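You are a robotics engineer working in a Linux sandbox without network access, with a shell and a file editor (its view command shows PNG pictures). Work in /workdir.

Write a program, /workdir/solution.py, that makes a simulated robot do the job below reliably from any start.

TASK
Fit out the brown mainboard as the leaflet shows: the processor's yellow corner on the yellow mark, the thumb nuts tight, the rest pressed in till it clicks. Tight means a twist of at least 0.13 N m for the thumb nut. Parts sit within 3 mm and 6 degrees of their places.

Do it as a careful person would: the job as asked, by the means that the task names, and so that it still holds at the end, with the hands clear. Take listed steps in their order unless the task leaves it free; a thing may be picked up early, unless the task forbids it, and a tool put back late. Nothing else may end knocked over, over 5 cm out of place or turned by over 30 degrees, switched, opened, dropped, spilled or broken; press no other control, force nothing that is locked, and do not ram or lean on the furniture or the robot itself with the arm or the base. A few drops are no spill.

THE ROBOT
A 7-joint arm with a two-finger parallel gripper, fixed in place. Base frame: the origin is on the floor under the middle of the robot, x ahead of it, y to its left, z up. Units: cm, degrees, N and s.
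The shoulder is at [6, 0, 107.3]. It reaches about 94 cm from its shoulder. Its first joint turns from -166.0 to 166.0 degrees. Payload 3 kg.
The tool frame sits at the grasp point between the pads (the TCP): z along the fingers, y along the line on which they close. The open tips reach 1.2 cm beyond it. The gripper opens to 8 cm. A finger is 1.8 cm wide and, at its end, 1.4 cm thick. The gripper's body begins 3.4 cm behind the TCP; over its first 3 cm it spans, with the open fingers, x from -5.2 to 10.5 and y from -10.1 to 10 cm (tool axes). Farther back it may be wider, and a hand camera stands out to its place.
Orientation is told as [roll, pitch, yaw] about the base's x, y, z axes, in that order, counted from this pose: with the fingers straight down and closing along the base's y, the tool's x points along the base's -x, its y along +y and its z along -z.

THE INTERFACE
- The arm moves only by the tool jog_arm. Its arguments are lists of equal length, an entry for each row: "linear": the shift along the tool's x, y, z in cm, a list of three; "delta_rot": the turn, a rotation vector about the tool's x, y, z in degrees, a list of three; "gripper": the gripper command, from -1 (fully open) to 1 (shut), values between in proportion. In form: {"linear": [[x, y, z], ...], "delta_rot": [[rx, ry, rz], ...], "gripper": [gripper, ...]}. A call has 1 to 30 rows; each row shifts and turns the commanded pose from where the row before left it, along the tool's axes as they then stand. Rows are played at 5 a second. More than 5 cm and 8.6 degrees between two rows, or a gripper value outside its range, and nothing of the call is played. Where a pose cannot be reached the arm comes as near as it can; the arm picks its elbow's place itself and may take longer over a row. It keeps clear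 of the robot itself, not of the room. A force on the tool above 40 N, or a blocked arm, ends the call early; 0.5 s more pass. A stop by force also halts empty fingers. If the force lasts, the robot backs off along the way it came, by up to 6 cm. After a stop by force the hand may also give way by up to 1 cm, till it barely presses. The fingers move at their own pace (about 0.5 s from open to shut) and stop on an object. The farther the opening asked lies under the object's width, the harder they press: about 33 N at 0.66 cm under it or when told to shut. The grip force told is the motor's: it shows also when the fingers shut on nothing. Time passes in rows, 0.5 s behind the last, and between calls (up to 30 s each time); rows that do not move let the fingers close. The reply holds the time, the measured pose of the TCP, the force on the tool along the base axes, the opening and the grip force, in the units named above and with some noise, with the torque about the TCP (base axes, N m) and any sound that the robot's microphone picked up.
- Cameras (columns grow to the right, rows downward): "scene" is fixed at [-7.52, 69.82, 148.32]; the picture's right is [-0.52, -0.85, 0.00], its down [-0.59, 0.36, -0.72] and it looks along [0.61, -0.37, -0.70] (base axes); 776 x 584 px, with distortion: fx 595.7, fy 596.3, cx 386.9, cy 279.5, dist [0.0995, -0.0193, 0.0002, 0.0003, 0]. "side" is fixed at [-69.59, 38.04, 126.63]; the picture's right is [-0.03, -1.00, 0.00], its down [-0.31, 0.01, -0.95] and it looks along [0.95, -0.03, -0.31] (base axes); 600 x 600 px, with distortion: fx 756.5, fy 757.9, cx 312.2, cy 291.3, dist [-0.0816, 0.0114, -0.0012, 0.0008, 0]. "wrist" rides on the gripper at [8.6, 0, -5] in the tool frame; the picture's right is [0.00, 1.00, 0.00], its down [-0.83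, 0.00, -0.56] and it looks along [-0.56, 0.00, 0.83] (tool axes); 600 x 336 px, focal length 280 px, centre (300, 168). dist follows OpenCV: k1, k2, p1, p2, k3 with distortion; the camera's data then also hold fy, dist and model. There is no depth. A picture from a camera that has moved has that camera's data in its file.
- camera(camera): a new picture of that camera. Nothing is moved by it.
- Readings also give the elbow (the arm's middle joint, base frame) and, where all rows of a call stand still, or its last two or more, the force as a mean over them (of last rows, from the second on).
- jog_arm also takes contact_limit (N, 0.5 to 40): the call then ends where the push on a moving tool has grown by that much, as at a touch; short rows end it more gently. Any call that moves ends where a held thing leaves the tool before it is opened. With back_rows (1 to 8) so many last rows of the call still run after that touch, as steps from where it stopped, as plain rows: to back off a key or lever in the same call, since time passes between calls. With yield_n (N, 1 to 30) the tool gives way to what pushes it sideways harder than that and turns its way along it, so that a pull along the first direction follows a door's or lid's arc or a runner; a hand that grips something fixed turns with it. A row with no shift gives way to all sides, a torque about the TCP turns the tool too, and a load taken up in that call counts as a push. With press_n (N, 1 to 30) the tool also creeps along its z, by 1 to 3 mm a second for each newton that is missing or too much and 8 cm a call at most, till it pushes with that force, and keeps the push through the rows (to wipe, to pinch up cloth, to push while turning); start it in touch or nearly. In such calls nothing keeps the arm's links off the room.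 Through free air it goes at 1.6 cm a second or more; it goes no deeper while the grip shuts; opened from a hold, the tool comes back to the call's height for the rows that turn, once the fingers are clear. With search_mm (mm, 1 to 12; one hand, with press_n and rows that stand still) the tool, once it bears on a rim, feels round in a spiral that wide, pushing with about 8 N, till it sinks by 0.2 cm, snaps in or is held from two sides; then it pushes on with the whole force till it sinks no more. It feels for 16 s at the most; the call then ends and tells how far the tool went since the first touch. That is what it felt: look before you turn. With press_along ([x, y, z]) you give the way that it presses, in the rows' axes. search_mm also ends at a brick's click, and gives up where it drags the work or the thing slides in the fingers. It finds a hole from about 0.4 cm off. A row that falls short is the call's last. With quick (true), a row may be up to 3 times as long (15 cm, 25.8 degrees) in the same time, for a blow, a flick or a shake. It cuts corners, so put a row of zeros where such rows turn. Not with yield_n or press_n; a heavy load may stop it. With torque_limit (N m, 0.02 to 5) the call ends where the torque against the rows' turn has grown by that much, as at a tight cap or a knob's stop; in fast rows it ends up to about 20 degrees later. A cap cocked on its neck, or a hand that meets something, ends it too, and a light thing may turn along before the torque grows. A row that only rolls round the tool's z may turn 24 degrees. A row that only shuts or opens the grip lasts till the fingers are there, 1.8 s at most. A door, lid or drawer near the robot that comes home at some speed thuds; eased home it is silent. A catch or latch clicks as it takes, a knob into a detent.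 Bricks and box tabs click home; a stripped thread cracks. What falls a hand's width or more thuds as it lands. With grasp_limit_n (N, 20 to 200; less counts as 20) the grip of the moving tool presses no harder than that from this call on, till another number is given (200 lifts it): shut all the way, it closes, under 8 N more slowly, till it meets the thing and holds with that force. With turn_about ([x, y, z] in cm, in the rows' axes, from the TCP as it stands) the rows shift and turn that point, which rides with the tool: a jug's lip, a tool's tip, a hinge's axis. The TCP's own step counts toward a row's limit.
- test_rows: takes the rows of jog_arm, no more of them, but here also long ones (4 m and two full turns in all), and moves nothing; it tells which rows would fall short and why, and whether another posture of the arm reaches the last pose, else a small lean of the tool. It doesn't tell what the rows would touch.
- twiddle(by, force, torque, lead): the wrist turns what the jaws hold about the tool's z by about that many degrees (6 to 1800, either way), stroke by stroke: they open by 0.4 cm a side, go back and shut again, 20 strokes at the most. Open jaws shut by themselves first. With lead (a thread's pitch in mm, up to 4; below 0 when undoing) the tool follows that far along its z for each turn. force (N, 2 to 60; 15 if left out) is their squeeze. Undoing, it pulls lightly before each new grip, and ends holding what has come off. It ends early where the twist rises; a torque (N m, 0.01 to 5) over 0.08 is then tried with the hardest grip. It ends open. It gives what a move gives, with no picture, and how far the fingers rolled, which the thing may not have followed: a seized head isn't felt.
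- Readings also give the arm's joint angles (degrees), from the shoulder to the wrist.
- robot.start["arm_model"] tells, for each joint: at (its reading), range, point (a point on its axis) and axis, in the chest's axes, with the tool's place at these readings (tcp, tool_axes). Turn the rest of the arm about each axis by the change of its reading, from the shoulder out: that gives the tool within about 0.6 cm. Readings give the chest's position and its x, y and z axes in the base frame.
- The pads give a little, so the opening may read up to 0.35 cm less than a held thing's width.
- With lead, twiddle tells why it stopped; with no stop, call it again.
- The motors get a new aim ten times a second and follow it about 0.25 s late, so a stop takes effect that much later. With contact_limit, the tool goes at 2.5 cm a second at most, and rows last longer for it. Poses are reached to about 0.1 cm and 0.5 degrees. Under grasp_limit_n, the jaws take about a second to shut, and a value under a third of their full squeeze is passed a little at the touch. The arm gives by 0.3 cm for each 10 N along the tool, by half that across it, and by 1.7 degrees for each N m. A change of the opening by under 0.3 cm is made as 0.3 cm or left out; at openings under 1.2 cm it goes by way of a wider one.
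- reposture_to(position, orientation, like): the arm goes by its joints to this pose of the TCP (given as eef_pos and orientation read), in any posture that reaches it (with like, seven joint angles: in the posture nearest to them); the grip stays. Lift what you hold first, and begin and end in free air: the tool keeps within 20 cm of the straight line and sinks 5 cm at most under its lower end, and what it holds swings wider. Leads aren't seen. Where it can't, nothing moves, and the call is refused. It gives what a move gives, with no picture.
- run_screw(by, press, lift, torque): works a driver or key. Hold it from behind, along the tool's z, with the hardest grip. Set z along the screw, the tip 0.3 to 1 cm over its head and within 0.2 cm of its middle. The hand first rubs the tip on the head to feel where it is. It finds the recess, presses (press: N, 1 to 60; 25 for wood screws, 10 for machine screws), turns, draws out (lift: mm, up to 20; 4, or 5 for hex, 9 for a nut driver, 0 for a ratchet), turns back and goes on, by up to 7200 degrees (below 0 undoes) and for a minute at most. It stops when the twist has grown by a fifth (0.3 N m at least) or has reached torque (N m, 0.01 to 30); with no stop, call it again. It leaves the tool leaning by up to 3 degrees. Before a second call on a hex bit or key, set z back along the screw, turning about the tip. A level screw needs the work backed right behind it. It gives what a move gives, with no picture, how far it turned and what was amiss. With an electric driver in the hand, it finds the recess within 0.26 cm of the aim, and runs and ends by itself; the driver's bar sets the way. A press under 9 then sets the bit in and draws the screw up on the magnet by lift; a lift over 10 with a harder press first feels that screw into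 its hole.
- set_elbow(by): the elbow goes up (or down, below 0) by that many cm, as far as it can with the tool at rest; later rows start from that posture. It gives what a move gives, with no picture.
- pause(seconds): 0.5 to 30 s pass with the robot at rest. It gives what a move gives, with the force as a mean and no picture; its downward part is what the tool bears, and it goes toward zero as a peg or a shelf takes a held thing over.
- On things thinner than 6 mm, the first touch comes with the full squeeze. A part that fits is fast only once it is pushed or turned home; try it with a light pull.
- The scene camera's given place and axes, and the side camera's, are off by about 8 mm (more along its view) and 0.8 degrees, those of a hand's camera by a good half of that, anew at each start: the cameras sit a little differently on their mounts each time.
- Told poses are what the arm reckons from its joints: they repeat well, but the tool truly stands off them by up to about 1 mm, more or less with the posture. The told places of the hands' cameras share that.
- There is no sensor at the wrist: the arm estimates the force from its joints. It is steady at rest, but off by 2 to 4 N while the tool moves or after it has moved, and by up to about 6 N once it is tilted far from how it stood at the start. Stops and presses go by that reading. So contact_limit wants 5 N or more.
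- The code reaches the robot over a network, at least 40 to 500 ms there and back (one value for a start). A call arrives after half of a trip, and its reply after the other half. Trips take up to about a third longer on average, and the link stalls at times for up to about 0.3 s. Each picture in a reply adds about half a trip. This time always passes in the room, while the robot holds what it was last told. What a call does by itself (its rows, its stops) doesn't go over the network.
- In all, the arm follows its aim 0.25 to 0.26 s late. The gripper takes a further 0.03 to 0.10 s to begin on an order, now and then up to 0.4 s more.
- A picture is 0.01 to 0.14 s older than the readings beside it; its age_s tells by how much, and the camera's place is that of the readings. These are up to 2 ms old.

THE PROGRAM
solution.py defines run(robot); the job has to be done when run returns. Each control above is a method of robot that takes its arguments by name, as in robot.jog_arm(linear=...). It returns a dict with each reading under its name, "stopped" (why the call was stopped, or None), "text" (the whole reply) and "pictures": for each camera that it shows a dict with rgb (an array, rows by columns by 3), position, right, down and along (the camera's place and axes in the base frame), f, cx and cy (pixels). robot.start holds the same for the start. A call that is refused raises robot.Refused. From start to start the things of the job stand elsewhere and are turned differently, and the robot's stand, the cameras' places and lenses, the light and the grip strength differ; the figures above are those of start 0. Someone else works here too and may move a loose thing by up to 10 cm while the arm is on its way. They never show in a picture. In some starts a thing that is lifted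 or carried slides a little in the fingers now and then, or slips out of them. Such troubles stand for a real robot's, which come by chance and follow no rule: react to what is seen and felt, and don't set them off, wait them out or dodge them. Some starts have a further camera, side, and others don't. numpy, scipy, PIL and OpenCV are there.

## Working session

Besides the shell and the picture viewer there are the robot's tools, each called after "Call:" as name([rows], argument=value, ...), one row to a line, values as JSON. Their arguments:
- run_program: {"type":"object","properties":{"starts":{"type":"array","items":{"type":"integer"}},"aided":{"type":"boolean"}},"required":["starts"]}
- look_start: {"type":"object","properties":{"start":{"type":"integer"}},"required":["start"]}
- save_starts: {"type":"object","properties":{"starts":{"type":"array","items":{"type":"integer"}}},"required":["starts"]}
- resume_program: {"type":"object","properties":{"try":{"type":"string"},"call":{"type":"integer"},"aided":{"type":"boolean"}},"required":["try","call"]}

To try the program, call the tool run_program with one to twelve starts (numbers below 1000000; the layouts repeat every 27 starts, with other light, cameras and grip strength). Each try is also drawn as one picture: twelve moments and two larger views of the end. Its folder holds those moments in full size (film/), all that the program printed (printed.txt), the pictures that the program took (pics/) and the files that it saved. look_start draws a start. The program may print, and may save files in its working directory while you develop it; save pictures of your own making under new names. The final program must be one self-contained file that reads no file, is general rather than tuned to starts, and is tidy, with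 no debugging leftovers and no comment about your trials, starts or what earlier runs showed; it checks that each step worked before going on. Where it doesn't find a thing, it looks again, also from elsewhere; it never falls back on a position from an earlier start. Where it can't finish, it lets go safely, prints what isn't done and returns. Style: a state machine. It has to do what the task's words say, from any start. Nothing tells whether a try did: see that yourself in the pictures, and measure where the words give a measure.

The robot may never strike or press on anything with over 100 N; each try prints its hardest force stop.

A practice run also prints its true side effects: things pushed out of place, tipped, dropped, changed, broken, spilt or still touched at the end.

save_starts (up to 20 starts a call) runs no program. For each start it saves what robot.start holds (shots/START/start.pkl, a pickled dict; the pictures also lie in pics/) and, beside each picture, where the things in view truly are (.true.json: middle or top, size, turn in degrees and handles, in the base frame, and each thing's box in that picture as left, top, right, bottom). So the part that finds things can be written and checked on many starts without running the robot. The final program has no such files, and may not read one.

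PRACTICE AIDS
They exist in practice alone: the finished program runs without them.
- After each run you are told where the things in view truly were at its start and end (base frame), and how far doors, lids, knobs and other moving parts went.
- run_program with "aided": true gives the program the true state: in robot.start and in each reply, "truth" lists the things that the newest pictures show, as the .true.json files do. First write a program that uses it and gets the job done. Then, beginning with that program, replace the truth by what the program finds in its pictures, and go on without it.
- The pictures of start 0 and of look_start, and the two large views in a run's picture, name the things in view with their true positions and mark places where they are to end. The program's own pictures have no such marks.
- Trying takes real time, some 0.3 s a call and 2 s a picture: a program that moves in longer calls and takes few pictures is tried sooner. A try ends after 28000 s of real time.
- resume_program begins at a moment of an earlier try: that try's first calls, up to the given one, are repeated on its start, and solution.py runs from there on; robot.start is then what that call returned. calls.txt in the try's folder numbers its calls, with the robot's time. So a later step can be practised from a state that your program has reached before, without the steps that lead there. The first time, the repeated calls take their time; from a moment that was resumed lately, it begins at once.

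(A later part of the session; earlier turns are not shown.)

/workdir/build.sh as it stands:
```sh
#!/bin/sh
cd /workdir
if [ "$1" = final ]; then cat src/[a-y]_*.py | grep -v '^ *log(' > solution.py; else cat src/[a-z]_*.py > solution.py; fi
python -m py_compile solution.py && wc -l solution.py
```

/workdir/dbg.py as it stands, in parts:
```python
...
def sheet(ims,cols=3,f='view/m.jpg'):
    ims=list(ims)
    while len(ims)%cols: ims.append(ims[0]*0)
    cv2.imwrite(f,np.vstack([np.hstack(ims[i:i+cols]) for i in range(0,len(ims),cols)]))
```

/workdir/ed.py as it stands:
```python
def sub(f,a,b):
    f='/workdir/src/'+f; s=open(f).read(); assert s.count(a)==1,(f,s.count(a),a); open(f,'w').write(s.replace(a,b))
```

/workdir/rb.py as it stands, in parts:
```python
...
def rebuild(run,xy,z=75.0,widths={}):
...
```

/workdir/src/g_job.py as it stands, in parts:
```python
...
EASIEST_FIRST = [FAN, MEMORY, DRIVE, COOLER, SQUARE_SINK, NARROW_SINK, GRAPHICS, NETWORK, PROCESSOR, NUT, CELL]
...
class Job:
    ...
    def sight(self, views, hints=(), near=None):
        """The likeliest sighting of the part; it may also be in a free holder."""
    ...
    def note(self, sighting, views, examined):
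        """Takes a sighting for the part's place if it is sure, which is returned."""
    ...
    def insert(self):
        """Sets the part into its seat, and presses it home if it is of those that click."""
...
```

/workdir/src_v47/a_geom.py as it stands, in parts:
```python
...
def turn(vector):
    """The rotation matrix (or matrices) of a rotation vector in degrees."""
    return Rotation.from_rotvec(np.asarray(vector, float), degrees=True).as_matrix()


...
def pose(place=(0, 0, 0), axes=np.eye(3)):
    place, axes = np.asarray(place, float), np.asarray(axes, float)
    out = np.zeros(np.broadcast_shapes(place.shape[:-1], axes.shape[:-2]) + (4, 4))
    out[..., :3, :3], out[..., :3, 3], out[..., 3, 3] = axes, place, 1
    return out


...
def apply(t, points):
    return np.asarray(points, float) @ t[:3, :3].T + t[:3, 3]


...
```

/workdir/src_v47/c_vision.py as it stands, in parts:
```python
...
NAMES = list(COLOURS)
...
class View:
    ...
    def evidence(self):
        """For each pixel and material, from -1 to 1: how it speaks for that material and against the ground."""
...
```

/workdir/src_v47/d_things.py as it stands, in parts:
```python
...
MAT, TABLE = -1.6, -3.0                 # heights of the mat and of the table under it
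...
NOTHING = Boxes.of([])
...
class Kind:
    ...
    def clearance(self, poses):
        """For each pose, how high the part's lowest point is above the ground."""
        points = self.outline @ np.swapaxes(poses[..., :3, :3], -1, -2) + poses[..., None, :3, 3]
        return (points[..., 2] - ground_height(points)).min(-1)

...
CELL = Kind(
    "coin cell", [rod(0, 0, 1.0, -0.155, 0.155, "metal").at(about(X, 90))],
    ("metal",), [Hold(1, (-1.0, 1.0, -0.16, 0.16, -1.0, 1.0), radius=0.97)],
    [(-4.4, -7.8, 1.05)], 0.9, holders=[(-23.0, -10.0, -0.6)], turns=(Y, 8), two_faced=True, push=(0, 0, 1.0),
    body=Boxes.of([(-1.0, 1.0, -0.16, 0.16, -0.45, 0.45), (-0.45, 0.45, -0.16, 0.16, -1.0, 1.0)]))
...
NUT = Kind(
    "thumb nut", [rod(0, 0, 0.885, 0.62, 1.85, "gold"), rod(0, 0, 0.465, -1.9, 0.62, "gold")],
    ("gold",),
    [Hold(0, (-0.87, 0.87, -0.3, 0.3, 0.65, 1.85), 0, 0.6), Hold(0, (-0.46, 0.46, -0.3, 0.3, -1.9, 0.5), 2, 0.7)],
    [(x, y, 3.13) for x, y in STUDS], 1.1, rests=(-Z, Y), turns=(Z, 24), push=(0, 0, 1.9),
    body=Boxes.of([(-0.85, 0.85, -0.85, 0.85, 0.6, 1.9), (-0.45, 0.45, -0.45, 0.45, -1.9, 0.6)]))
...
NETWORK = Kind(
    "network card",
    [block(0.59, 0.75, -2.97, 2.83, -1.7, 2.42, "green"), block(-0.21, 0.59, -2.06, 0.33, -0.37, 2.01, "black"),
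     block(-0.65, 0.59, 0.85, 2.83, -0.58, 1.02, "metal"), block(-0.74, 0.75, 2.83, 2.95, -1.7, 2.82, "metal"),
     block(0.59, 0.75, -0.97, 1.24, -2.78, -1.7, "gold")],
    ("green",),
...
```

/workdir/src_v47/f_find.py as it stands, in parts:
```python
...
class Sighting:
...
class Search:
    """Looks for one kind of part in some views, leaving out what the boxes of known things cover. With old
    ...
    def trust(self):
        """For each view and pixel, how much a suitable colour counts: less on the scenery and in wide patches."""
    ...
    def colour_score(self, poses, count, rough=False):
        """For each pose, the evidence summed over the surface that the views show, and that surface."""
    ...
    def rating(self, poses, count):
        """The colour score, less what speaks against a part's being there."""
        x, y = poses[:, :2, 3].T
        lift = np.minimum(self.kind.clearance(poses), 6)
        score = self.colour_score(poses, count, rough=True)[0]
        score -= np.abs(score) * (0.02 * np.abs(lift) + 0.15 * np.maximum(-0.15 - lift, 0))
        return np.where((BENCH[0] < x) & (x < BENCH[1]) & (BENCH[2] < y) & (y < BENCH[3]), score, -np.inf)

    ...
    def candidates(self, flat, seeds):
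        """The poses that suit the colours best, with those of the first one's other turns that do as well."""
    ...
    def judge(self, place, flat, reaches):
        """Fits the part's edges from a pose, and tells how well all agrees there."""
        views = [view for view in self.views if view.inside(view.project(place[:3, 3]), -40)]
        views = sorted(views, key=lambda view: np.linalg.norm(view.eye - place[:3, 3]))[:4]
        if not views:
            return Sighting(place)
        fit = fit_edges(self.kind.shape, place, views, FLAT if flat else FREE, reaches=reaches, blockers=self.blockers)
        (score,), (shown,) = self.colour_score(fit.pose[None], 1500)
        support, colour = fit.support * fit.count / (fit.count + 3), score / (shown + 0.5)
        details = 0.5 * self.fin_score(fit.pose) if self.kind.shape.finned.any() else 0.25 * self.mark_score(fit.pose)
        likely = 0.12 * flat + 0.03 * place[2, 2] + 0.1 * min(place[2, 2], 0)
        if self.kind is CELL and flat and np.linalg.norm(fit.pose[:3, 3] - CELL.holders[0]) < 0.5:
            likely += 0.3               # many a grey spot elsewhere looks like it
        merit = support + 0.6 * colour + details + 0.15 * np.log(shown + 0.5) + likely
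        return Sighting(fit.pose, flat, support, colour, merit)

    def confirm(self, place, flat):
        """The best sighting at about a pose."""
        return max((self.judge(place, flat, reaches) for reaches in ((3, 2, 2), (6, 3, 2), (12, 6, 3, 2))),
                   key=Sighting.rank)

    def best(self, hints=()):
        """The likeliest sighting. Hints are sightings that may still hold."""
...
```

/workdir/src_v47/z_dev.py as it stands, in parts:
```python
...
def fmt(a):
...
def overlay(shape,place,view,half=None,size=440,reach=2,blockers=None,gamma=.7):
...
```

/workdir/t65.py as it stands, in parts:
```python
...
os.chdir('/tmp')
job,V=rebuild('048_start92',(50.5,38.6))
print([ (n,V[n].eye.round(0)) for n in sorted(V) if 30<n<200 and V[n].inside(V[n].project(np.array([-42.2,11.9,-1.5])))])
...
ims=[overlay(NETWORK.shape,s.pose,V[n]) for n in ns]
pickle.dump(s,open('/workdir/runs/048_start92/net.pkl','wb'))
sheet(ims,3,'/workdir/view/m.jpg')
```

View /workdir/view/m.jpg

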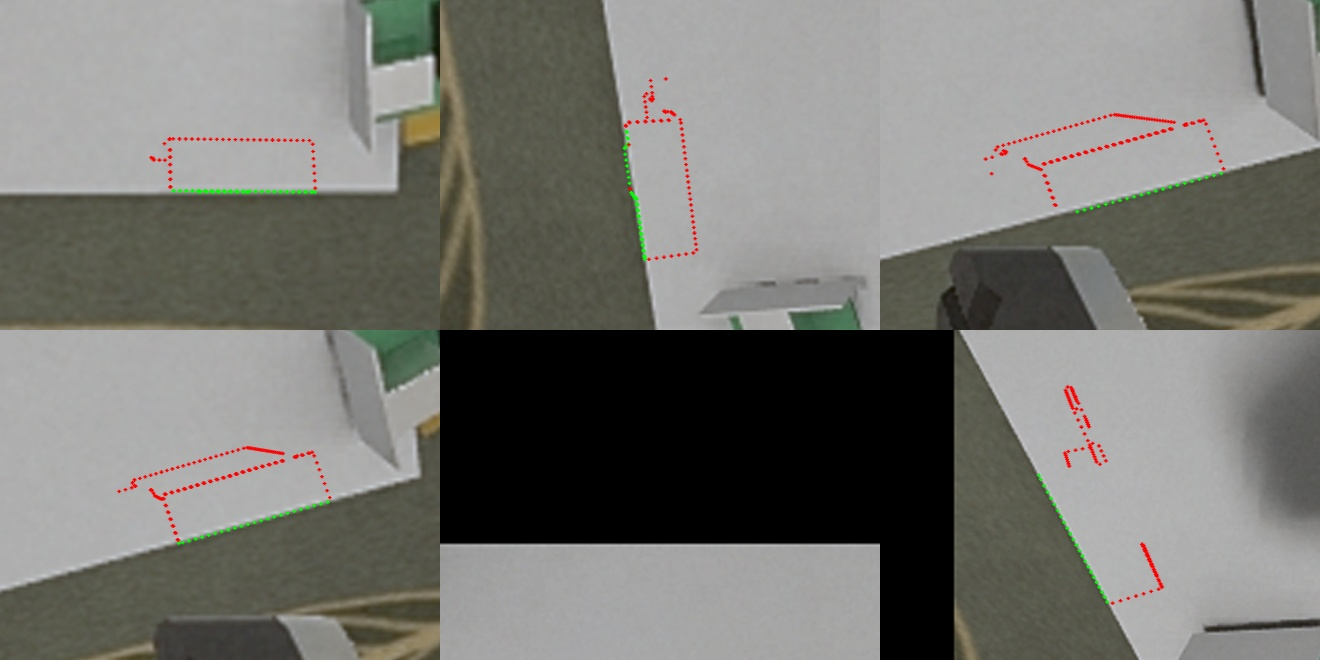

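```bash
cd /workdir && cat src/d_things.py; cat src/b_arm.py
```

```text
# ---------------------------------------------------------------------------------------------
# The board, what stands around it, and the parts
# ---------------------------------------------------------------------------------------------

MAT, TABLE = -1.6, -3.0                 # heights of the mat and of the table under it
MAT_SPAN = (-41.0, 41.0, -15.5, 16.5)
CORNERS = list(itertools.product((-1, 1), repeat=2))
STUDS = [(5 + 3.9 * a, 2.2 + 3.9 * b) for a, b in CORNERS]


def about(axis, angle):
    return pose(axes=turn(axis * angle))


def slot(x, y, yaw, length, width, wall, end, colour="white"):
    """A slot on the board: its walls, its two ends and its dark groove."""
    a, b = length / 2, width / 2
    solids = [block(0.25 - a, a - 0.25, -b, b, 0, wall, colour), block(-a, 0.25 - a, -b, b, 0, end, colour),
              block(a - 0.25, a, -b, b, 0, end, colour)]
    return [s.at(pose([x, y, 0], turn(Z * yaw))) for s in solids]


BOARD_SOLIDS = [
    block(-12.2, 12.2, -11.3, 11.3, -0.16, 0, "brown"), block(-13.1, 13.1, -12.3, 12.3, MAT, -0.71, "slate"),
    block(2.71, 7.29, -0.48, 4.88, 0, 0.24, "slate"), block(3.33, 6.67, 0.18, 4.22, 0.24, 0.26, "gold"),
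    prism([(1.88, -1.25), (2.88, -1.25), (1.88, -0.25)], 0, 0.01, "gold"),
    *slot(4.2, -5.8, 0, 14.2, 0.78, 0.53, 0.85), *slot(4.2, -8.3, 0, 14.2, 0.78, 0.53, 0.85),
    *slot(-5.5, 4.8, 90, 8.9, 0.8, 0.87, 0.87), *slot(-10.8, 7.7, 90, 3.1, 0.8, 0.87, 0.87),
    *slot(-4.4, -7.8, 0, 2.9, 0.98, 0.75, 0.87, "black"), block(2.4, 7.6, -10.85, -9.95, 0, 1.14, "black"),
    *(rod(11.71 * a, 10.81 * b, 0.31, 0, 0.15, "metal") for a, b in CORNERS),
    *(rod(x, y, 0.45, 0, 1.0, "black") for x, y in STUDS), *(rod(x, y, 0.25, 1.0, 2.03, "metal") for x, y in STUDS),
    block(-0.4, 1.2, 9.3, 11.3, 0, 1.43, "metal"), block(1.8, 3.8, 9.3, 11.3, 0, 2.73, "metal"),
    block(4.5, 6.7, 9.3, 11.3, 0, 1.92, "metal"), block(7.6, 9.2, 9.3, 11.3, 0, 2.93, "metal"),
    block(1.9, 8.5, 7.9, 8.6, 0, 1.0, "slate", "vague"),
]


def bounds_of(solids):
    """The boxes around solids."""
    corners = [np.r_[solid.lower, solid.upper] for solid in solids]
    return Boxes.of([np.c_[c.min(0), c.max(0)].ravel() for c in corners])


def guides(x, y, half_x, half_y, length, height):
    """The corner pieces that guide a part to its place."""
    return [(x + a * (half_x - length), x + a * (half_x + 0.25), y + b * (half_y - length), y + b * (half_y + 0.25),
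             0, height) for a, b in CORNERS]


NOTHING = Boxes.of([])
GROUND = Boxes.of([(-90, 90, -17.5, 70, -8, TABLE), (*MAT_SPAN, TABLE, MAT)])
SHEET = Boxes.of([(*MAT_SPAN, MAT - 0.4, MAT - 0.1)])    # the mat as it hides what lies beside it
HOLDERS = Boxes.of([
    (-20.25, -18.75, -2.0, 7.0, MAT, -0.6), (-20.9, -20.25, -1.0, 6.3, MAT, -0.2),              # graphics card
    (-26.25, -24.75, 0.95, 4.15, MAT, -0.6), (-26.95, -26.05, 4.9, 5.7, MAT, -0.5),             # network card
    (-24.45, -21.55, -10.5, -9.5, MAT, -0.65), (16.7, 19.3, -11.1, -7.9, MAT, -0.8),           # cell, processor
    *((21.8, 36.2, y - 0.35, y + 0.35, MAT, -0.9) for y in (9.3, 13.3)),                        # memory
    *((x - 0.6, x + 0.6, y - 0.75, y + 0.75, MAT, 0.55) for x in (23.15, 34.85) for y in (9.3, 13.3)),
    *((x - 0.25, x + 0.25, -9.75, -9.25, MAT, -0.5) for x in (25, 29, 33, 37)),                 # pegs for the nuts
])
SCENERY = (Boxes.of([(44.0, 74, -15, 4.2, TABLE, -1.4), (17, 27, 21, 34, TABLE, 1.2)])              # tray, mouse
           + Boxes.of([(-27.5, 15.8, 0, 8, 0, 34)]).at(pose([0, 18.2, TABLE], turn(X * -27))))          # leaflet
FURNITURE = HOLDERS + SCENERY + Boxes.of([(-60, 60, 40, 70, TABLE, 40)])    # with all at the back of the table
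FIXED = GROUND + FURNITURE
BOARD = Shape(BOARD_SOLIDS, spacing=0.3)
BOARD_BOXES = bounds_of([solid for solid in BOARD_SOLIDS if not 0 < solid.upper[0, 2] < 0.3]) + Boxes.of([
    *guides(-8.8, -7.2, 1.9, 1.9, 0.8, 0.3), *guides(11.0, 2.2, 0.7, 2.3, 0.4, 0.3),
    *guides(-2.4, 3.0, 1.1, 4.0, 0.5, 0.35), *guides(5.0, 2.2, 1.9, 2.25, 0.75, 0.55)])


def ground_height(points):
    """The height of the board, the mat or the table at places."""
    x, y = points[..., 0], points[..., 1]
    on_mat = (MAT_SPAN[0] < x) & (x < MAT_SPAN[1]) & (MAT_SPAN[2] < y) & (y < MAT_SPAN[3])
    return np.where((np.abs(x) < 12.2) & (np.abs(y) < 11.3), 0.0, np.where(on_mat, MAT, TABLE))


@dataclass
class Hold:
    """A piece of a part that the pads can take between them."""
    axis: int                           # the one across it
    span: tuple
    cost: float = 0.0
    share: float = 0.17                 # of a full bearing, the least that the pads must have
    radius: float = np.inf              # of a round face


@dataclass(eq=False)
class Kind:
    """A kind of part. Its frame is in its middle, and turned like the board's when it is fitted."""
    name: str
    solids: list
    keys: tuple                         # the colours that it is picked out by
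    holds: list
    seats: list                         # where its middle belongs
    entry: float                        # how far above its seat it first meets its guides
    holders: list = field(default_factory=list)
    rests: tuple = ()                   # the directions of its sides that it stands firmly on
    turns: tuple = (Z, 1)               # an axis, and in how many turns about it the part is the same
    two_faced: bool = False             # it is the same upside down
    push: tuple = (0, 0, 0)             # where it is pressed home
    body: Boxes = None                  # what it fills, if not the boxes around its solids
    props: list = None                  # poses from which it slides upright when it is let go

    def __post_init__(self):
        self.shape = Shape(self.solids)
        self.body = self.body or bounds_of(self.solids)
        axis, count = self.turns
        self.twins = pose(axes=turn(axis * np.arange(count)[:, None] * 360 / count))
        if self.two_faced:
            self.twins = np.concatenate([self.twins, self.twins @ about(X, 180)])
        self.outline = self.shape.corners[ConvexHull(self.shape.corners).vertices]
        self.radius = np.linalg.norm(self.outline, axis=1).max()
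        self.alike = pose(axes=[r for r in CUBE if cdist(self.outline @ r, self.outline).min(1).max() < 0.2])
        main = bounds_of([solid for solid in self.solids if solid.colour == self.keys[0]]).poses[0]
        self.flips = main @ about(np.eye(3), 180) @ inverse(main)       # half turns that leave its main piece in place

    def resting(self, place, axes, level):
        """The pose with these axes in which the part's lowest point is on that level."""
        return pose([*place[:2], level - (self.shape.corners @ axes[2]).min()], axes)

    def clearance(self, poses):
        """For each pose, how high the part's lowest point is above the ground."""
        points = self.outline @ np.swapaxes(poses[..., :3, :3], -1, -2) + poses[..., None, :3, 3]
        return (points[..., 2] - ground_height(points)).min(-1)

    def nearest(self, place, like):
        """Of the poses in which the part looks the same, the one nearest to another."""
        twins = place @ self.twins
        return twins[np.argmax(np.sum(twins[:, :3, :3] * like[:3, :3], (1, 2)))]


PROCESSOR = Kind(
    "processor",
    [block(-1.88, 1.88, -2.26, 2.26, -0.2, -0.1, "green"), block(-1.64, 1.64, -1.95, 1.95, -0.1, 0.2, "metal"),
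     prism([(-1.62, -1.95), (-0.34, -1.95), (-1.62, -0.7)], 0.2, 0.21, "gold")],
    ("green", "gold"),
    [Hold(0, (-1.88, 1.88, -1.2, 1.2, -0.25, -0.03)), Hold(1, (-0.9, 0.9, -2.26, 2.26, -0.25, -0.03), 0.2)],
    [(5.0, 2.2, 0.46)], 0.35, holders=[(18.0, -9.5, -0.6)], rests=(-Z,), push=(0, 0, 0.2))
SQUARE_SINK = Kind(
    "square heat sink", [block(-1.89, 1.89, -1.9, 1.9, -0.71, 0.75, "teal", "finned")],
    ("teal",), [Hold(0, (-1.9, 1.9, -1.9, 1.9, -0.75, 0.75)), Hold(1, (-1.9, 1.9, -1.9, 1.9, -0.75, 0.75), 0.3)],
    [(-8.8, -7.2, 0.75)], 0.35, rests=(-Z, X, Y), turns=(Z, 2), push=(0, 0, 0.75))
NARROW_SINK = Kind(
    "narrow heat sink", [block(-0.69, 0.69, -2.3, 2.3, -0.96, 1.0, "teal", "finned")],
    ("teal",), [Hold(0, (-0.7, 0.7, -2.3, 2.3, -1.0, 1.0)), Hold(1, (-0.7, 0.7, -2.3, 2.3, -1.0, 1.0), 0.5)],
    [(11.0, 2.2, 1.0)], 0.35, rests=(-Z, X), turns=(Z, 2), push=(0, 0, 1.0))
CELL = Kind(
    "coin cell", [rod(0, 0, 1.0, -0.155, 0.155, "metal").at(about(X, 90))],
    ("metal",), [Hold(1, (-1.0, 1.0, -0.16, 0.16, -1.0, 1.0), radius=0.97)],
    [(-4.4, -7.8, 1.05)], 0.9, holders=[(-23.0, -10.0, -0.6)], turns=(Y, 8), two_faced=True, push=(0, 0, 1.0),
    body=Boxes.of([(-1.0, 1.0, -0.16, 0.16, -0.45, 0.45), (-0.45, 0.45, -0.16, 0.16, -1.0, 1.0)]))
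DRIVE = Kind(
    "blue drive",
    [block(-1.09, 1.09, -4.0, 4.0, -0.58, -0.42, "black"), block(-1.08, 1.08, -3.97, 3.25, -0.42, 0.56, "blue"),
     block(-1.0, 1.0, 3.3, 4.0, -0.42, -0.41, "gold")],
    ("blue",), [Hold(0, (-1.1, 1.1, -3.9, 3.2, -0.55, 0.56)), Hold(2, (-1.1, 1.1, -3.9, 3.2, -0.58, 0.56), 0.5),
                Hold(1, (-1.1, 1.1, -3.97, 3.25, -0.42, 0.56), 0.3)],
    [(-2.4, 3.0, 0.6)], 0.35, rests=(-Z, X, -X, -Y), push=(0, 0, 0.56))
COOLER = Kind(
    "finned cooler",
    [block(-2.8, 2.8, -2.9, 2.9, -1.1, 1.0, "metal", "finned"),
     block(-1.9, 1.9, -1.9, 1.9, -1.6, -1.1, "metal", "vague"),
     *(rod(3.9 * a, 3.9 * b, 0.72, -1.22, -1.03, "metal") for a, b in CORNERS),
     *(rod(3.9 * a, 3.9 * b, 0.28, -1.03, -1.02, "slate") for a, b in CORNERS),
     *(block(3.0, 5.0, -0.5, 0.5, -1.22, -1.04, "metal").at(about(Z, 45 + 90 * k)) for k in range(4)),
     *(rod(2.4 * a, 2.4 * b, 0.14, 1.0, 1.5, "black") for a, b in CORNERS)],
    ("metal",), [Hold(0, (-2.8, 2.8, -2.2, 2.2, -0.9, 1.0)), Hold(1, (-2.2, 2.2, -2.9, 2.9, -0.9, 1.0), 0.3)],
    [(5.0, 2.2, 2.26)], 1.35, rests=(-Z,), turns=(Z, 2), push=(0, 0, 1.0),
    body=Boxes.of([(-2.8, 2.8, -2.9, 2.9, -1.6, 1.0),
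                   *((2.6 * a, 4.6 * a, 2.6 * b, 4.6 * b, -1.25, -1.0) for a, b in CORNERS),
                   *((2.25 * a, 2.55 * a, 2.25 * b, 2.55 * b, 1.0, 1.6) for a, b in CORNERS)]))
NUT = Kind(
    "thumb nut", [rod(0, 0, 0.885, 0.62, 1.85, "gold"), rod(0, 0, 0.465, -1.9, 0.62, "gold")],
    ("gold",),
    [Hold(0, (-0.87, 0.87, -0.3, 0.3, 0.65, 1.85), 0, 0.6), Hold(0, (-0.46, 0.46, -0.3, 0.3, -1.9, 0.5), 2, 0.7)],
    [(x, y, 3.13) for x, y in STUDS], 1.1, rests=(-Z, Y), turns=(Z, 24), push=(0, 0, 1.9),
    body=Boxes.of([(-0.85, 0.85, -0.85, 0.85, 0.6, 1.9), (-0.45, 0.45, -0.45, 0.45, -1.9, 0.6)]))
FAN = Kind(
    "orange fan",
    [prism([(-2.7, -2.9), (2.7, -2.9), (2.9, -2.7), (2.9, 2.7), (2.7, 2.9), (-2.7, 2.9), (-2.9, 2.7), (-2.9, -2.7)],
           -0.7, 0.7, "black"), rod(0, 0, 2.4, -0.71, 0.71, "orange", "vague")],
    ("orange",), [Hold(0, (-2.9, 2.9, -2.0, 2.0, -0.7, 0.7))],
    [(5.0, 2.2, 3.96)], 0.65, rests=(-Z, X), turns=(Z, 4), two_faced=True, push=(0, 0, 0.7))
MEMORY = Kind(
    "memory stick",
    [block(-6.5, 6.5, -0.29, 0.29, -0.83, 1.8, "red"), block(-6.65, 6.65, -0.07, 0.07, -1.25, -0.83, "black"),
     block(-6.65, 6.65, -0.07, 0.07, -1.8, -1.25, "gold"), block(-0.5, 5.5, -0.3, -0.29, -0.3, 1.3, "white")],
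    ("red",), [Hold(1, (-6.5, 6.5, -0.3, 0.3, -0.8, 1.8))],
    [(4.2, -5.8, 1.85), (4.2, -8.3, 1.85)], 0.9, holders=[(29.0, 9.3, 0.2), (29.0, 13.3, 0.2)], push=(0, 0, 1.8))
GRAPHICS = Kind(
    "graphics card",
    [block(0.69, 0.85, -7.35, 7.23, -2.38, 3.0, "navy"), block(-0.79, 0.69, -6.12, 6.0, -2.02, 2.72, "white"),
     block(-0.85, 0.85, 7.23, 7.35, -2.38, 3.4, "metal"), block(0.69, 0.85, -2.55, 5.75, -3.4, -2.38, "gold"),
     rod(-0.37, -0.55, 2.08, -0.85, -0.79, "slate").at(about(Y, 90))],
    ("navy", "gold"),
    [Hold(0, (-0.8, 0.85, -5.9, 5.8, -1.9, 2.7)), Hold(2, (-0.7, 0.6, -5.9, 5.8, -2.02, 2.72), 0.5),
     Hold(2, (0.5, 0.85, -7.3, -2.6, -2.38, 3.0), 1.2), Hold(2, (0.5, 0.85, -2.5, 5.7, -3.4, 3.0), 1.2)],
    [(-6.27, 3.2, 3.45)], 0.9, holders=[(-20.27, 0.9, 1.8)], rests=(Y, X, -X), push=(0.3, 1.6, 3.0))
NETWORK = Kind(
    "network card",
    [block(0.59, 0.75, -2.97, 2.83, -1.7, 2.42, "green"), block(-0.21, 0.59, -2.06, 0.33, -0.37, 2.01, "black"),
     block(-0.65, 0.59, 0.85, 2.83, -0.58, 1.02, "metal"), block(-0.74, 0.75, 2.83, 2.95, -1.7, 2.82, "metal"),
     block(0.59, 0.75, -0.97, 1.24, -2.78, -1.7, "gold")],
    ("green",),
    [Hold(0, (-0.21, 0.75, -2.06, 0.33, -0.37, 2.01)), Hold(1, (-0.21, 0.59, -2.06, 2.95, -0.37, 2.01), 0.3),
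     Hold(1, (0.4, 0.75, -2.97, 2.95, -1.7, 2.42), 1.2),
     Hold(2, (-0.21, 0.59, -2.06, 0.33, -0.37, 2.01), 0.5), Hold(2, (-0.65, 0.59, 0.85, 2.83, -0.58, 1.02), 0.5),
     Hold(2, (0.4, 0.75, -0.9, 1.2, -2.78, 2.42), 1.2)],
    [(-11.47, 7.57, 2.85)], 0.9, holders=[(-26.17, 2.4, 1.2)], rests=(X, Y), push=(0.67, 0.13, 2.42))

# The cell looks the same at any turn, but it clicks only about as it stood in its holder. So it is not rolled.
STANDING = {CELL: dataclasses.replace(CELL, turns=(Z, 1), two_faced=False)}

# Thin parts that have fallen flat can be taken only by their edges. The cell is then swivelled upright against the
# processor's block. A stick is laid over the cheeks at the end of a holder, from where it tips into a steep slant.
LYING = {
    CELL: dataclasses.replace(
        CELL, holds=[Hold(0, (-1.0, 1.0, -0.25, 0.25, -0.15, 0.15), 0, 0.3)], rests=(Y,),
        props=[pose((18.0, -9.5, -0.48), turn(Z * yaw)) @ pose(Y * out, turn(X * -50))
               for yaw, out in ((0, 1.75), (90, 1.45), (180, 1.75), (270, 1.45))]),
    MEMORY: dataclasses.replace(
        MEMORY, holds=[Hold(2, (-6.5, 6.5, -0.3, 0.3, -1.8, 1.8), 0, 0.5)], rests=(Y, -Y),
        props=[pose((21.92, 9.1, 0.84), turn(Y * 90)) @ about(Z, yaw) for yaw in (90, -90)]),
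}

STEPS = [[PROCESSOR], [SQUARE_SINK, NARROW_SINK], [CELL, DRIVE], [COOLER], [NUT], [FAN], [MEMORY],
         [GRAPHICS, NETWORK]]           # the leaflet's order
KINDS = [kind for step in STEPS for kind in step]


@dataclass(eq=False)
class Part:
    kind: Kind
    pose: np.ndarray = None             # None while it isn't known where it is
    flat: bool = True                   # it rests squarely on the ground or in a holder
    views: list = field(default_factory=list)   # those that it was last found in
    examined: bool = False              # they were taken from near by
    seat: tuple = None                  # the seat that it has been put on
    done: bool = False
    moved_aside: bool = False
    setbacks: int = 0
    failed: list = field(default_factory=list)  # poses of the tool that haven't worked with it
    mistaken: np.ndarray = None         # a pose that it seemed to be in and was not

    @property
    def lying(self):
        return self.kind in LYING and abs(self.pose[2, 1]) > 0.78

    @property
    def boxes(self):
        return NOTHING if self.pose is None else self.kind.body.at(self.pose)


def boxes_of(parts, start=NOTHING):
    return sum((part.boxes for part in parts), start)

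# ---------------------------------------------------------------------------------------------
# The arm
# ---------------------------------------------------------------------------------------------

CAMERA_MOUNT = pose([8.62, 0.0, -5.04], np.array([[0, 1, 0], [-0.8268, 0, -0.5626], [-0.5626, 0, 0.8268]]).T)
FULL_OPENING = 8.0
TIP = 1.2                               # how far the finger tips reach beyond the TCP
SHORT = "out of reach"                  # how a reply tells that a row fell short
GENTLE = 4.0                            # the push that shows how deep a part goes by itself, in N
SIDE_GIVE, AXIAL_GIVE = 0.012, 0.022    # a little less than the arm gives for each newton


def finger_boxes(opening, widest=0.0):
    """The fingers at an opening, or all that they sweep between it and a wider one."""
    near, far = opening / 2, max(opening, widest) / 2
    return Boxes.of([(-w, w, side * (near + a), side * (far + b), z0, z1) for side in (1, -1)
                     for w, a, b, z0, z1 in ((0.9, 0, 1.4, -0.7, TIP), (1.0, 0.8, 2.0, -1.7, -0.7),
                                             (1.1, 1.2, 2.65, -3.4, -1.7))])


HAND_BOXES = Boxes.of([
    (-2.1, 2.1, -10.2, 10.2, -5.5, -3.4), (-2.7, 2.7, -10.2, 10.2, -10.5, -5.5),      # body
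    (-5.25, -2.7, -2.5, 2.5, -8.0, -4.1), (2.7, 8.0, -0.7, 0.7, -9.8, -6.4),          # back block, stalk
    (-4.5, 4.5, -9.0, 4.5, -15.0, -10.5), (-5.0, 5.0, -5.0, 5.0, -27.0, -15.0),       # flange, wrist
]) + Boxes.of([(-1.3, 1.3, -1.3, 1.3, -2.4, 0.0)]).at(CAMERA_MOUNT)


class Kinematics:
    """Inverse kinematics from the arm's model, for many poses at once (base frame)."""

    def __init__(self, start):
        model = start["arm_model"]
        chest = pose(start["chest position"], np.array(start["chest axes"]).T)
        self.at = np.array(model["at"], float)
        self.low, self.high = np.array(model["range"], float).T + [[5], [-5]]
        self.low[3] = 36.0              # straighter than this, the elbow gains no reach
        self.points = apply(chest, model["point"])
        self.axes = unit(np.array(model["axis"]) @ chest[:3, :3].T)
        self.tool = chest @ pose(model["tcp"], turn(rotvec(np.array(model["tool_axes"]).T)))
        self.shoulder = self.points[0]
        self.wrist = apply(inverse(self.tool), self.points[5])      # in the tool's frame
        self.span = np.linalg.norm(self.forward(self.low[None])[1][0, 5] - self.shoulder)

    def forward(self, joints):
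        """The tool's poses, and each joint's point and axis."""
        t = np.tile(np.eye(4), (len(joints), 1, 1))
        points, axes = [], []
        for k, (point, axis) in enumerate(zip(self.points, self.axes)):
            points.append(t[:, :3, :3] @ point + t[:, :3, 3])
            axes.append(t[:, :3, :3] @ axis)
            r = turn((joints[:, k] - self.at[k])[:, None] * axis)
            t = t @ pose(point - r @ point, r)
        return t @ self.tool, np.stack(points, 1), np.stack(axes, 1)

    def solve(self, tools):
        """Joint angles with the elbow up, whether they reach the poses, and the joints' points."""
        azimuth = heading(tools[:, :3, 3] - self.shoulder)
        roll = (azimuth - split_axes(tools[:, :3, :3])[1] + 225) % 360 - 225
        joints = np.tile([0, 30.0, 0, 100, 0, 50, 0], (len(tools), 1))
        joints[:, 0], joints[:, 6] = azimuth, roll
        for step in range(22):
            reached, points, axes = self.forward(joints)
            error = np.c_[tools[:, :3, 3] - reached[:, :3, 3],
                          20 * np.radians(rotvec(tools[:, :3, :3] @ reached[:, :3, :3].transpose(0, 2, 1)))]
            jacobian = np.concatenate([np.cross(axes, reached[:, None, :3, 3] - points), 20 * axes], 2)
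            jacobian = jacobian * np.array([1, 1, 0.5, 1, 1, 1, 1])[:, None]
            square = jacobian.transpose(0, 2, 1) @ jacobian + np.eye(6) * (20.0 if step < 4 else 0.5)
            change = np.degrees(jacobian @ np.linalg.solve(square, error[..., None]))[..., 0]
            change *= [1, 1, 0.5, 1, 1, 1, 1] / np.maximum(1, np.abs(change).max(1, keepdims=True) / 25)
            joints = np.clip(joints + change, self.low, self.high)
        return joints, np.linalg.norm(error, axis=1) < 0.1, points


def split_axes(axes):
    """Tool axes as a lean from straight down (rotation vector) that follows a yaw."""
    lean = swing(np.broadcast_to(-Z, axes[..., 2].shape), axes[..., 2])
    upright = np.swapaxes(turn(lean), -1, -2) @ axes
    return lean, heading(-upright[..., 0])


class Arm:
    """Moves the tool to poses in the board's frame and keeps the latest readings. Every move is counted
    from the measured pose, so that it also makes up for what the move before it missed."""

    def __init__(self, robot):
        self.robot = robot
        self.kinematics = Kinematics(robot.start)
        self.frame = np.eye(4)          # the board's frame in the base frame
        self.mount = np.eye(4)          # the true wrist camera in the told one
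        self.gains = np.ones(3)         # its white balance
        self.bias = np.zeros(3)         # what the TCP's reading lacks against the camera's
        self.opening = FULL_OPENING
        self.reply = robot.start
        self.clicked = False            # a part has been heard to click in, and not to pop out, since this was cleared

    @property
    def tool(self):
        axes = Rotation.from_euler("xyz", self.reply["orientation"], degrees=True).as_matrix() @ DOWN
        return inverse(self.frame) @ pose(np.array(self.reply["eef_pos"]) + self.bias, axes)

    @property
    def shoulder(self):
        return apply(inverse(self.frame), self.kinematics.shoulder)

    @property
    def width(self):
        return self.reply["grip_width"]

    @property
    def force(self):
        return np.array(self.reply["contact_force"]) @ self.frame[:3, :3]

    def call(self, name, **arguments):
        """Returns why the call was stopped or refused, or None."""
        try:
            self.reply = getattr(self.robot, name)(**arguments)
        except self.robot.Refused as refusal:
            return f"refused: {refusal}"
        for sound in re.findall("snap|click|pop", " ".join(re.findall("heard:.*", self.reply["text"]))):
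            self.clicked = sound != "pop"
        return self.reply["stopped"] or (SHORT if SHORT in self.reply["text"] else None)

    def solve(self, tools):
        joints, reached, points = self.kinematics.solve(self.frame @ tools.reshape(-1, 4, 4))
        return joints, reached, apply(inverse(self.frame), points)

    def spare_reach(self, tools):
        """How much farther from the shoulder the wrist could be at these poses."""
        wrist, to_shoulder = self.kinematics.wrist, self.shoulder - tools[..., :3, 3]
        along = np.sum(to_shoulder * tools[..., :3, 2], -1)
        beside = np.sqrt(np.sum(to_shoulder ** 2, -1) - along ** 2)
        return self.kinematics.span - np.hypot(along - wrist[2], beside - np.hypot(*wrist[:2]))

    def line(self, start, end, step=4.5, angle=8.0):
        """Poses from start to end, turning the way that the last joint's range allows."""
        ends = np.array([start, end])
        lean, yaw = split_axes(ends[:, :3, :3])
        if gap(start, end)[1] < 20 and np.linalg.norm((start - end)[:2, 3]) < 8:
            yaw[1] = yaw[0] + (yaw[1] - yaw[0] + 180) % 360 - 180
        else:
            azimuth = heading(ends[:, :3, 3] - self.shoulder)
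            azimuth[1] = azimuth[0] + (azimuth[1] - azimuth[0] + 180) % 360 - 180
            rolls = self.solve(ends)[0][:, 6]
            if gap(start, self.tool)[1] < 1:
                rolls[0] = self.reply["joint angles"][6]
            yaw += 360 * np.round((azimuth - rolls - yaw) / 360)
        turned = 1.12 * np.hypot(np.linalg.norm(lean[1] - lean[0]), yaw[1] - yaw[0])
        count = max(1, int(np.ceil(max(gap(start, end)[0] / step, turned / angle) - 1e-6)))
        s = np.arange(1, count + 1)[:, None] / count
        axes = turn(lean[0] + s * (lean[1] - lean[0])) @ turn(Z * (yaw[0] + s * (yaw[1] - yaw[0]))) @ DOWN
        return list(pose(start[:3, 3] + s * (end[:3, 3] - start[:3, 3]), axes))

    def play(self, poses, openings=None, **options):
        """Runs through the poses, one a row. Returns why the arm stopped early, or None."""
        poses = np.array([self.tool] + poses)
        steps = inverse(poses[:-1]) @ poses[1:]
        commands = np.clip(1 - 2 * np.array(openings or [self.opening] * len(steps)) / FULL_OPENING, -1, 1)
        for rows in np.split(np.arange(len(steps)), range(30, len(steps), 30)):
            stopped = self.call("jog_arm", linear=steps[rows, :3, 3].round(5).tolist(), gripper=commands[rows].tolist(),
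                                delta_rot=rotvec(steps[rows, :3, :3]).round(4).tolist(), **options)
            if stopped:
                return stopped
        return None

    def move(self, end, step=4.5, **options):
        return self.play(self.line(self.tool, end, step) + [end], **options)

    def shift(self, by, step=4.5, **options):
        return self.move(shifted(self.tool, by), step, **options)

    def unwind(self, home):
        """Raises the tool to the height of a pose, and goes there by the joints, into the arm's plain posture."""
        for _ in range(8):
            if self.tool[2, 3] < home[2, 3] - 1:
                self.shift(Z * (home - self.tool)[2, 3])
        if self.tool[2, 3] > home[2, 3] - 8:
            aim = self.frame @ home
            angles = Rotation.from_matrix(aim[:3, :3] @ DOWN.T).as_euler("xyz", degrees=True)
            self.call("reposture_to", position=aim[:3, 3].tolist(), orientation=angles.tolist(),
                      like=self.solve(home)[0][0].tolist())

    def set_fingers(self, opening):
        self.opening = opening
        return self.play([self.tool] * 2)

    def push(self, most):
        """Presses straight down in small steps, giving way sideways, up to a force; after a click only gently."""
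        for _ in range(16):
            missing = (GENTLE if self.clicked else most) - self.force[2]
            step = np.r_[SIDE_GIVE * self.force[:2], -np.clip(0.02 * (missing + 3), 0.08, 0.25)]
            if missing < 0 or self.shift(step) not in (None, SHORT):
                break

    def ease(self):
        """Takes the load off the tool, so that it doesn't spring when it lets go."""
        for _ in range(4):
            if np.linalg.norm(self.force) > 6:
                self.shift(self.force * [SIDE_GIVE, SIDE_GIVE, AXIAL_GIVE])

    def look(self):
        """The wrist camera's view. Its told place is finer than the TCP's reading, and sets that right."""
        data = self.robot.camera(camera="wrist")["pictures"]["wrist"]
        self.bias = (told_pose(data) @ inverse(CAMERA_MOUNT))[:3, 3] - self.reply["eef_pos"]
        camera = inverse(self.frame) @ told_pose(data) @ self.mount
        return View(data, camera, self.gains, finger_boxes(self.width).grown(0.1).at(self.tool))


def told_pose(data):
    return pose(data["position"], turn(rotvec(np.array([data["right"], data["down"], data["along"]]).T)))
```

```bash
cd /workdir && cat > /tmp/e.py <<'E'
import sys; sys.path.insert(0,'/workdir')
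from ed import sub
sub('f_find.py','''        (score,), (shown,) = self.colour_score(fit.pose[None], 1500)
''','''        if apply(fit.pose, self.kind.outline)[:, 2].min() < TABLE - 1:
            return Sighting(place)      # nothing lies in the table
        (score,), (shown,) = self.colour_score(fit.pose[None], 1500)
''')
E
python /tmp/e.py; ./build.sh; cat > t67.py <<'E'
from rb import *
os.chdir('/tmp')
job,V=rebuild('048_start92',(50.5,38.6))
views=[V[n] for n in (22,24,27,29,32,34)]
for job.part in sorted(job.parts, key=lambda part: EASIEST_FIRST.index(part.kind)):
    if job.part.kind in (NUT,CELL): continue
    job.note(job.sight(views), views, False)
job.part=job.parts[-1]; job.part.pose=None
pickle.dump([(p.kind.name,p.pose,p.flat) for p in job.parts],open('/workdir/runs/048_start92/parts.pkl','wb'))
vs=[V[n] for n in (43,45,48)]
s=job.sight(vs); print(fmt(s),fmt(s.pose))
vs=[V[50],V[53]]+vs
s=job.sight(vs,[s]); print(fmt(s),fmt(s.pose))
s=Search(NETWORK,[V[n] for n in (32,34,39,43)],NOTHING,pose([-42.2,11.9,-1.2])).best(); print(fmt(s),fmt(s.pose))
ims=[overlay(NETWORK.shape,s.pose,V[n]) for n in (32,34,39,43,50,53)]
pickle.dump(s,open('/workdir/runs/048_start92/net.pkl','wb'))
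sheet(ims,3,'/workdir/view/m.jpg')
E
OMP_NUM_THREADS=1 python t67.py
```

```text
2352 solution.py
sight [sup 0.94 col 0.51 m 2.06 flat  at [34.5 -1.2 -0.9] up [-0. -0.  1.]] orange fan
sight [sup 0.95 col 0.51 m 2.27 flat  at [29.  13.3  0.2] up [-0.  0.  1.]] memory stick
sight [sup 0.93 col 0.51 m 2.17 flat  at [29.   9.3  0.2] up [ 0. -0.  1.]] memory stick
sight [sup 0.74 col 0.53 m 1.79 flat  at [-40.7  -3.4  -1. ] up [ 0. -0.  1.]] blue drive
sight [sup 0.92 col 0.94 m 2.49 flat  at [21.5  0.   0. ] up [-0. -0.  1.]] finned cooler
sight [sup 0.87 col 0.84 m 2.27 flat  at [-30.9  -7.8  -0.9] up [-0.  0.  1.]] square heat sink
sight [sup 0.82 col -0.04 m 1.49 FREE  at [-31.4  -1.   -1. ] up [-0. -0.  1.]] narrow heat sink
sight [sup 0.85 col 0.42 m 2.08 flat  at [-20.3   0.9   1.8] up [0. 0. 1.]] graphics card
sight [sup 0.23 col 0.21 m 0.96 flat UNSURE at [-42.5   8.3   1.2] up [0. 0. 1.]] network card
sight [sup 0.61 col 0.52 m 1.84 flat  at [18.  -9.5 -0.6] up [-0.  0.  1.]] processor
sight [sup 0.16 col 0.70 m 1.03 flat UNSURE at [-36.1  12.8  -2.2] up [-1.  0.  0.]] network card
[sup 0.16 col 0.70 m 1.03 flat UNSURE at [-36.1  12.8  -2.2] up [-1.  0.  0.]] [-36.07  12.79  -2.24]r[-46.2  81.1  46.2]
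sight [sup 0.13 col 0.71 m 1.18 flat UNSURE at [-36.2  12.9  -2.2] up [-1.  0.  0.]] network card
[sup 0.13 col 0.71 m 1.18 flat UNSURE at [-36.2  12.9  -2.2] up [-1.  0.  0.]] [-36.23  12.89  -2.24]r[-47.7  80.5  47.7]
[sup 0.11 col 0.17 m 0.88 flat UNSURE at [-43.1   7.4  -0.2] up [ 0. -0.  1.]] [-43.12   7.44  -0.22]r[  -0.    -0.  -142.4]
```

View /workdir/view/m.jpg

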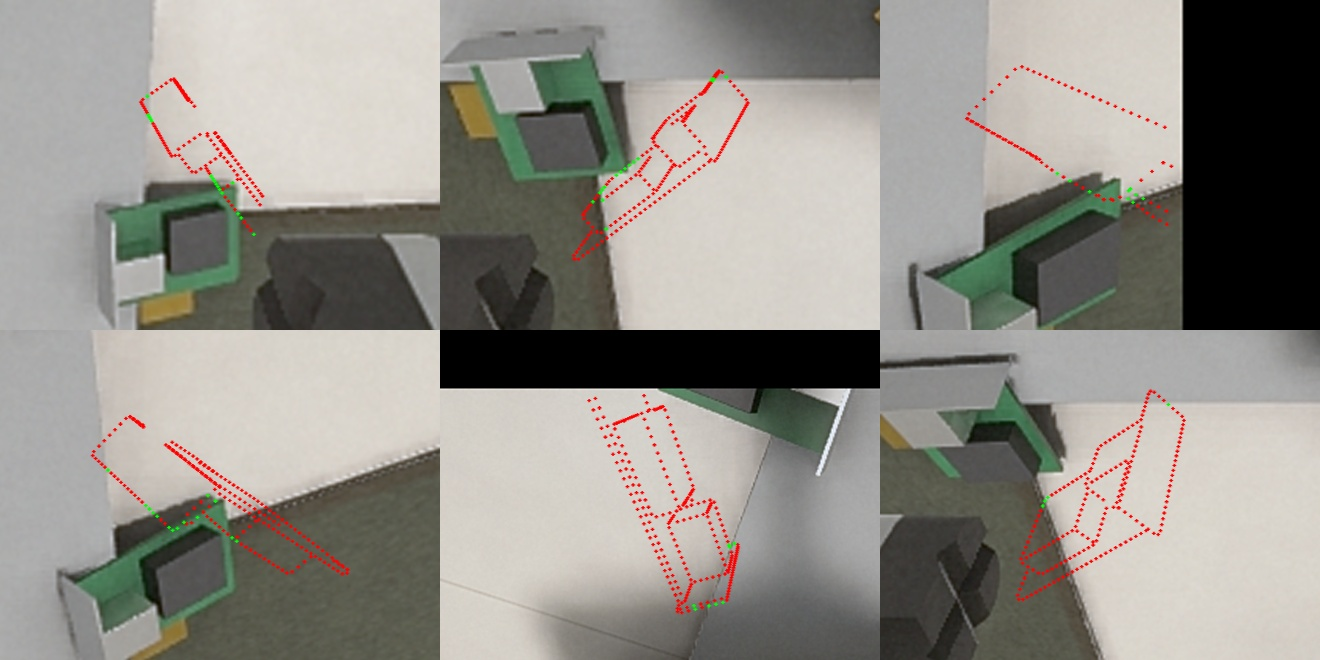

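```bash
cd /workdir && cat > t68.py <<'E'
from rb import *
os.chdir('/tmp')
job,V=rebuild('048_start92',(50.5,38.6))
ns=(32,34,39,43)
S=Search(NETWORK,[V[n] for n in ns],NOTHING)
best=None
for tilt in (0,15,30,45,60):
  for y in (11.5,12.5,13.5):
    for z in (-1,0):
      R=turn(X*-tilt)@np.array([[0,0,-1],[1,0,0],[0,-1,0]]).T
      s=S.judge(pose([-42.4,y,z],R),False,(16,10,6,3,2))
      if best is None or s.merit>best.merit: best=s
s=S.confirm(best.pose,False); print(fmt(s),fmt(s.pose),'clear',NETWORK.clearance(s.pose), 'rating',S.rating(s.pose[None],600), S.colour_score(s.pose[None],600))
pickle.dump(s,open('/workdir/runs/048_start92/net.pkl','wb'))
c=S.candidates(False,np.zeros((0,4,4)))
for t in c: print(fmt(t),S.rating(t[None],600))
c=S.candidates(True,np.zeros((0,4,4)))
for t in c: print(fmt(t),S.rating(t[None],600))
ims=[overlay(NETWORK.shape,s.pose,V[n]) for n in ns]
g=NAMES.index('green')
for k in (0,1):
    ims.append(cv2.resize(cv2.cvtColor(np.uint8(127+127*S.views[k].evidence[...,g].astype(float)),cv2.COLOR_GRAY2BGR),ims[0].shape[1::-1]))
    ims.append(cv2.resize(cv2.cvtColor(np.uint8(255*S.trust[k]),cv2.COLOR_GRAY2BGR),ims[0].shape[1::-1]))
sheet(ims,4,'/workdir/view/m.jpg')
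E
OMP_NUM_THREADS=1 python t68.py
```

```text
[sup 0.83 col 0.30 m 1.87 FREE  at [-42.3  11.9  -1.1] up [-1.   0.2  0. ]] [-42.28  11.93  -1.1 ]r[ 71.8  60.9 -56.8] clear 0.4236050557372484 rating [8.55] (array([28.62]), array([94.02]))
[-41.53   5.82   1.17]r[-91.  -16.4  33. ] [11.4]
[-43.4    7.36   0.28]r[147.4  49.9  -1.1] [11.]
[-44.03   7.89   0.03]r[ -35.5  107.4 -116.6] [10.83]
[-41.73   5.57  -0.48]r[ -25.3  -47.3 -155.4] [10.29]
[-42.52   7.52  -0.63]r[ -23.4  -22.8 -158. ] [10.1]
[-37.55  14.19   1.35]r[-89.1 -15.2  15.2] [13.09]
[-38.08  16.2    1.22]r[177.8  28.1   0. ] [12.72]
[-36.48  16.34   1.22]r[178.7  21.2   0. ] [12.12]
[-38.07  15.15   1.35]r[ -17.6  118.2 -118.2] [11.76]
[-36.96  15.33   1.18]r[  -0.    -0.  -167.5] [11.08]
[-45.21   8.92  -0.18]r[166.9  67.5   0. ] [9.05]
[-44.14   7.59  -0.22]r[  -0.    -0.  -143.1] [8.99]
[-39.82   2.25   1.37]r[84.4 36.9 36.9] [7.85]
```

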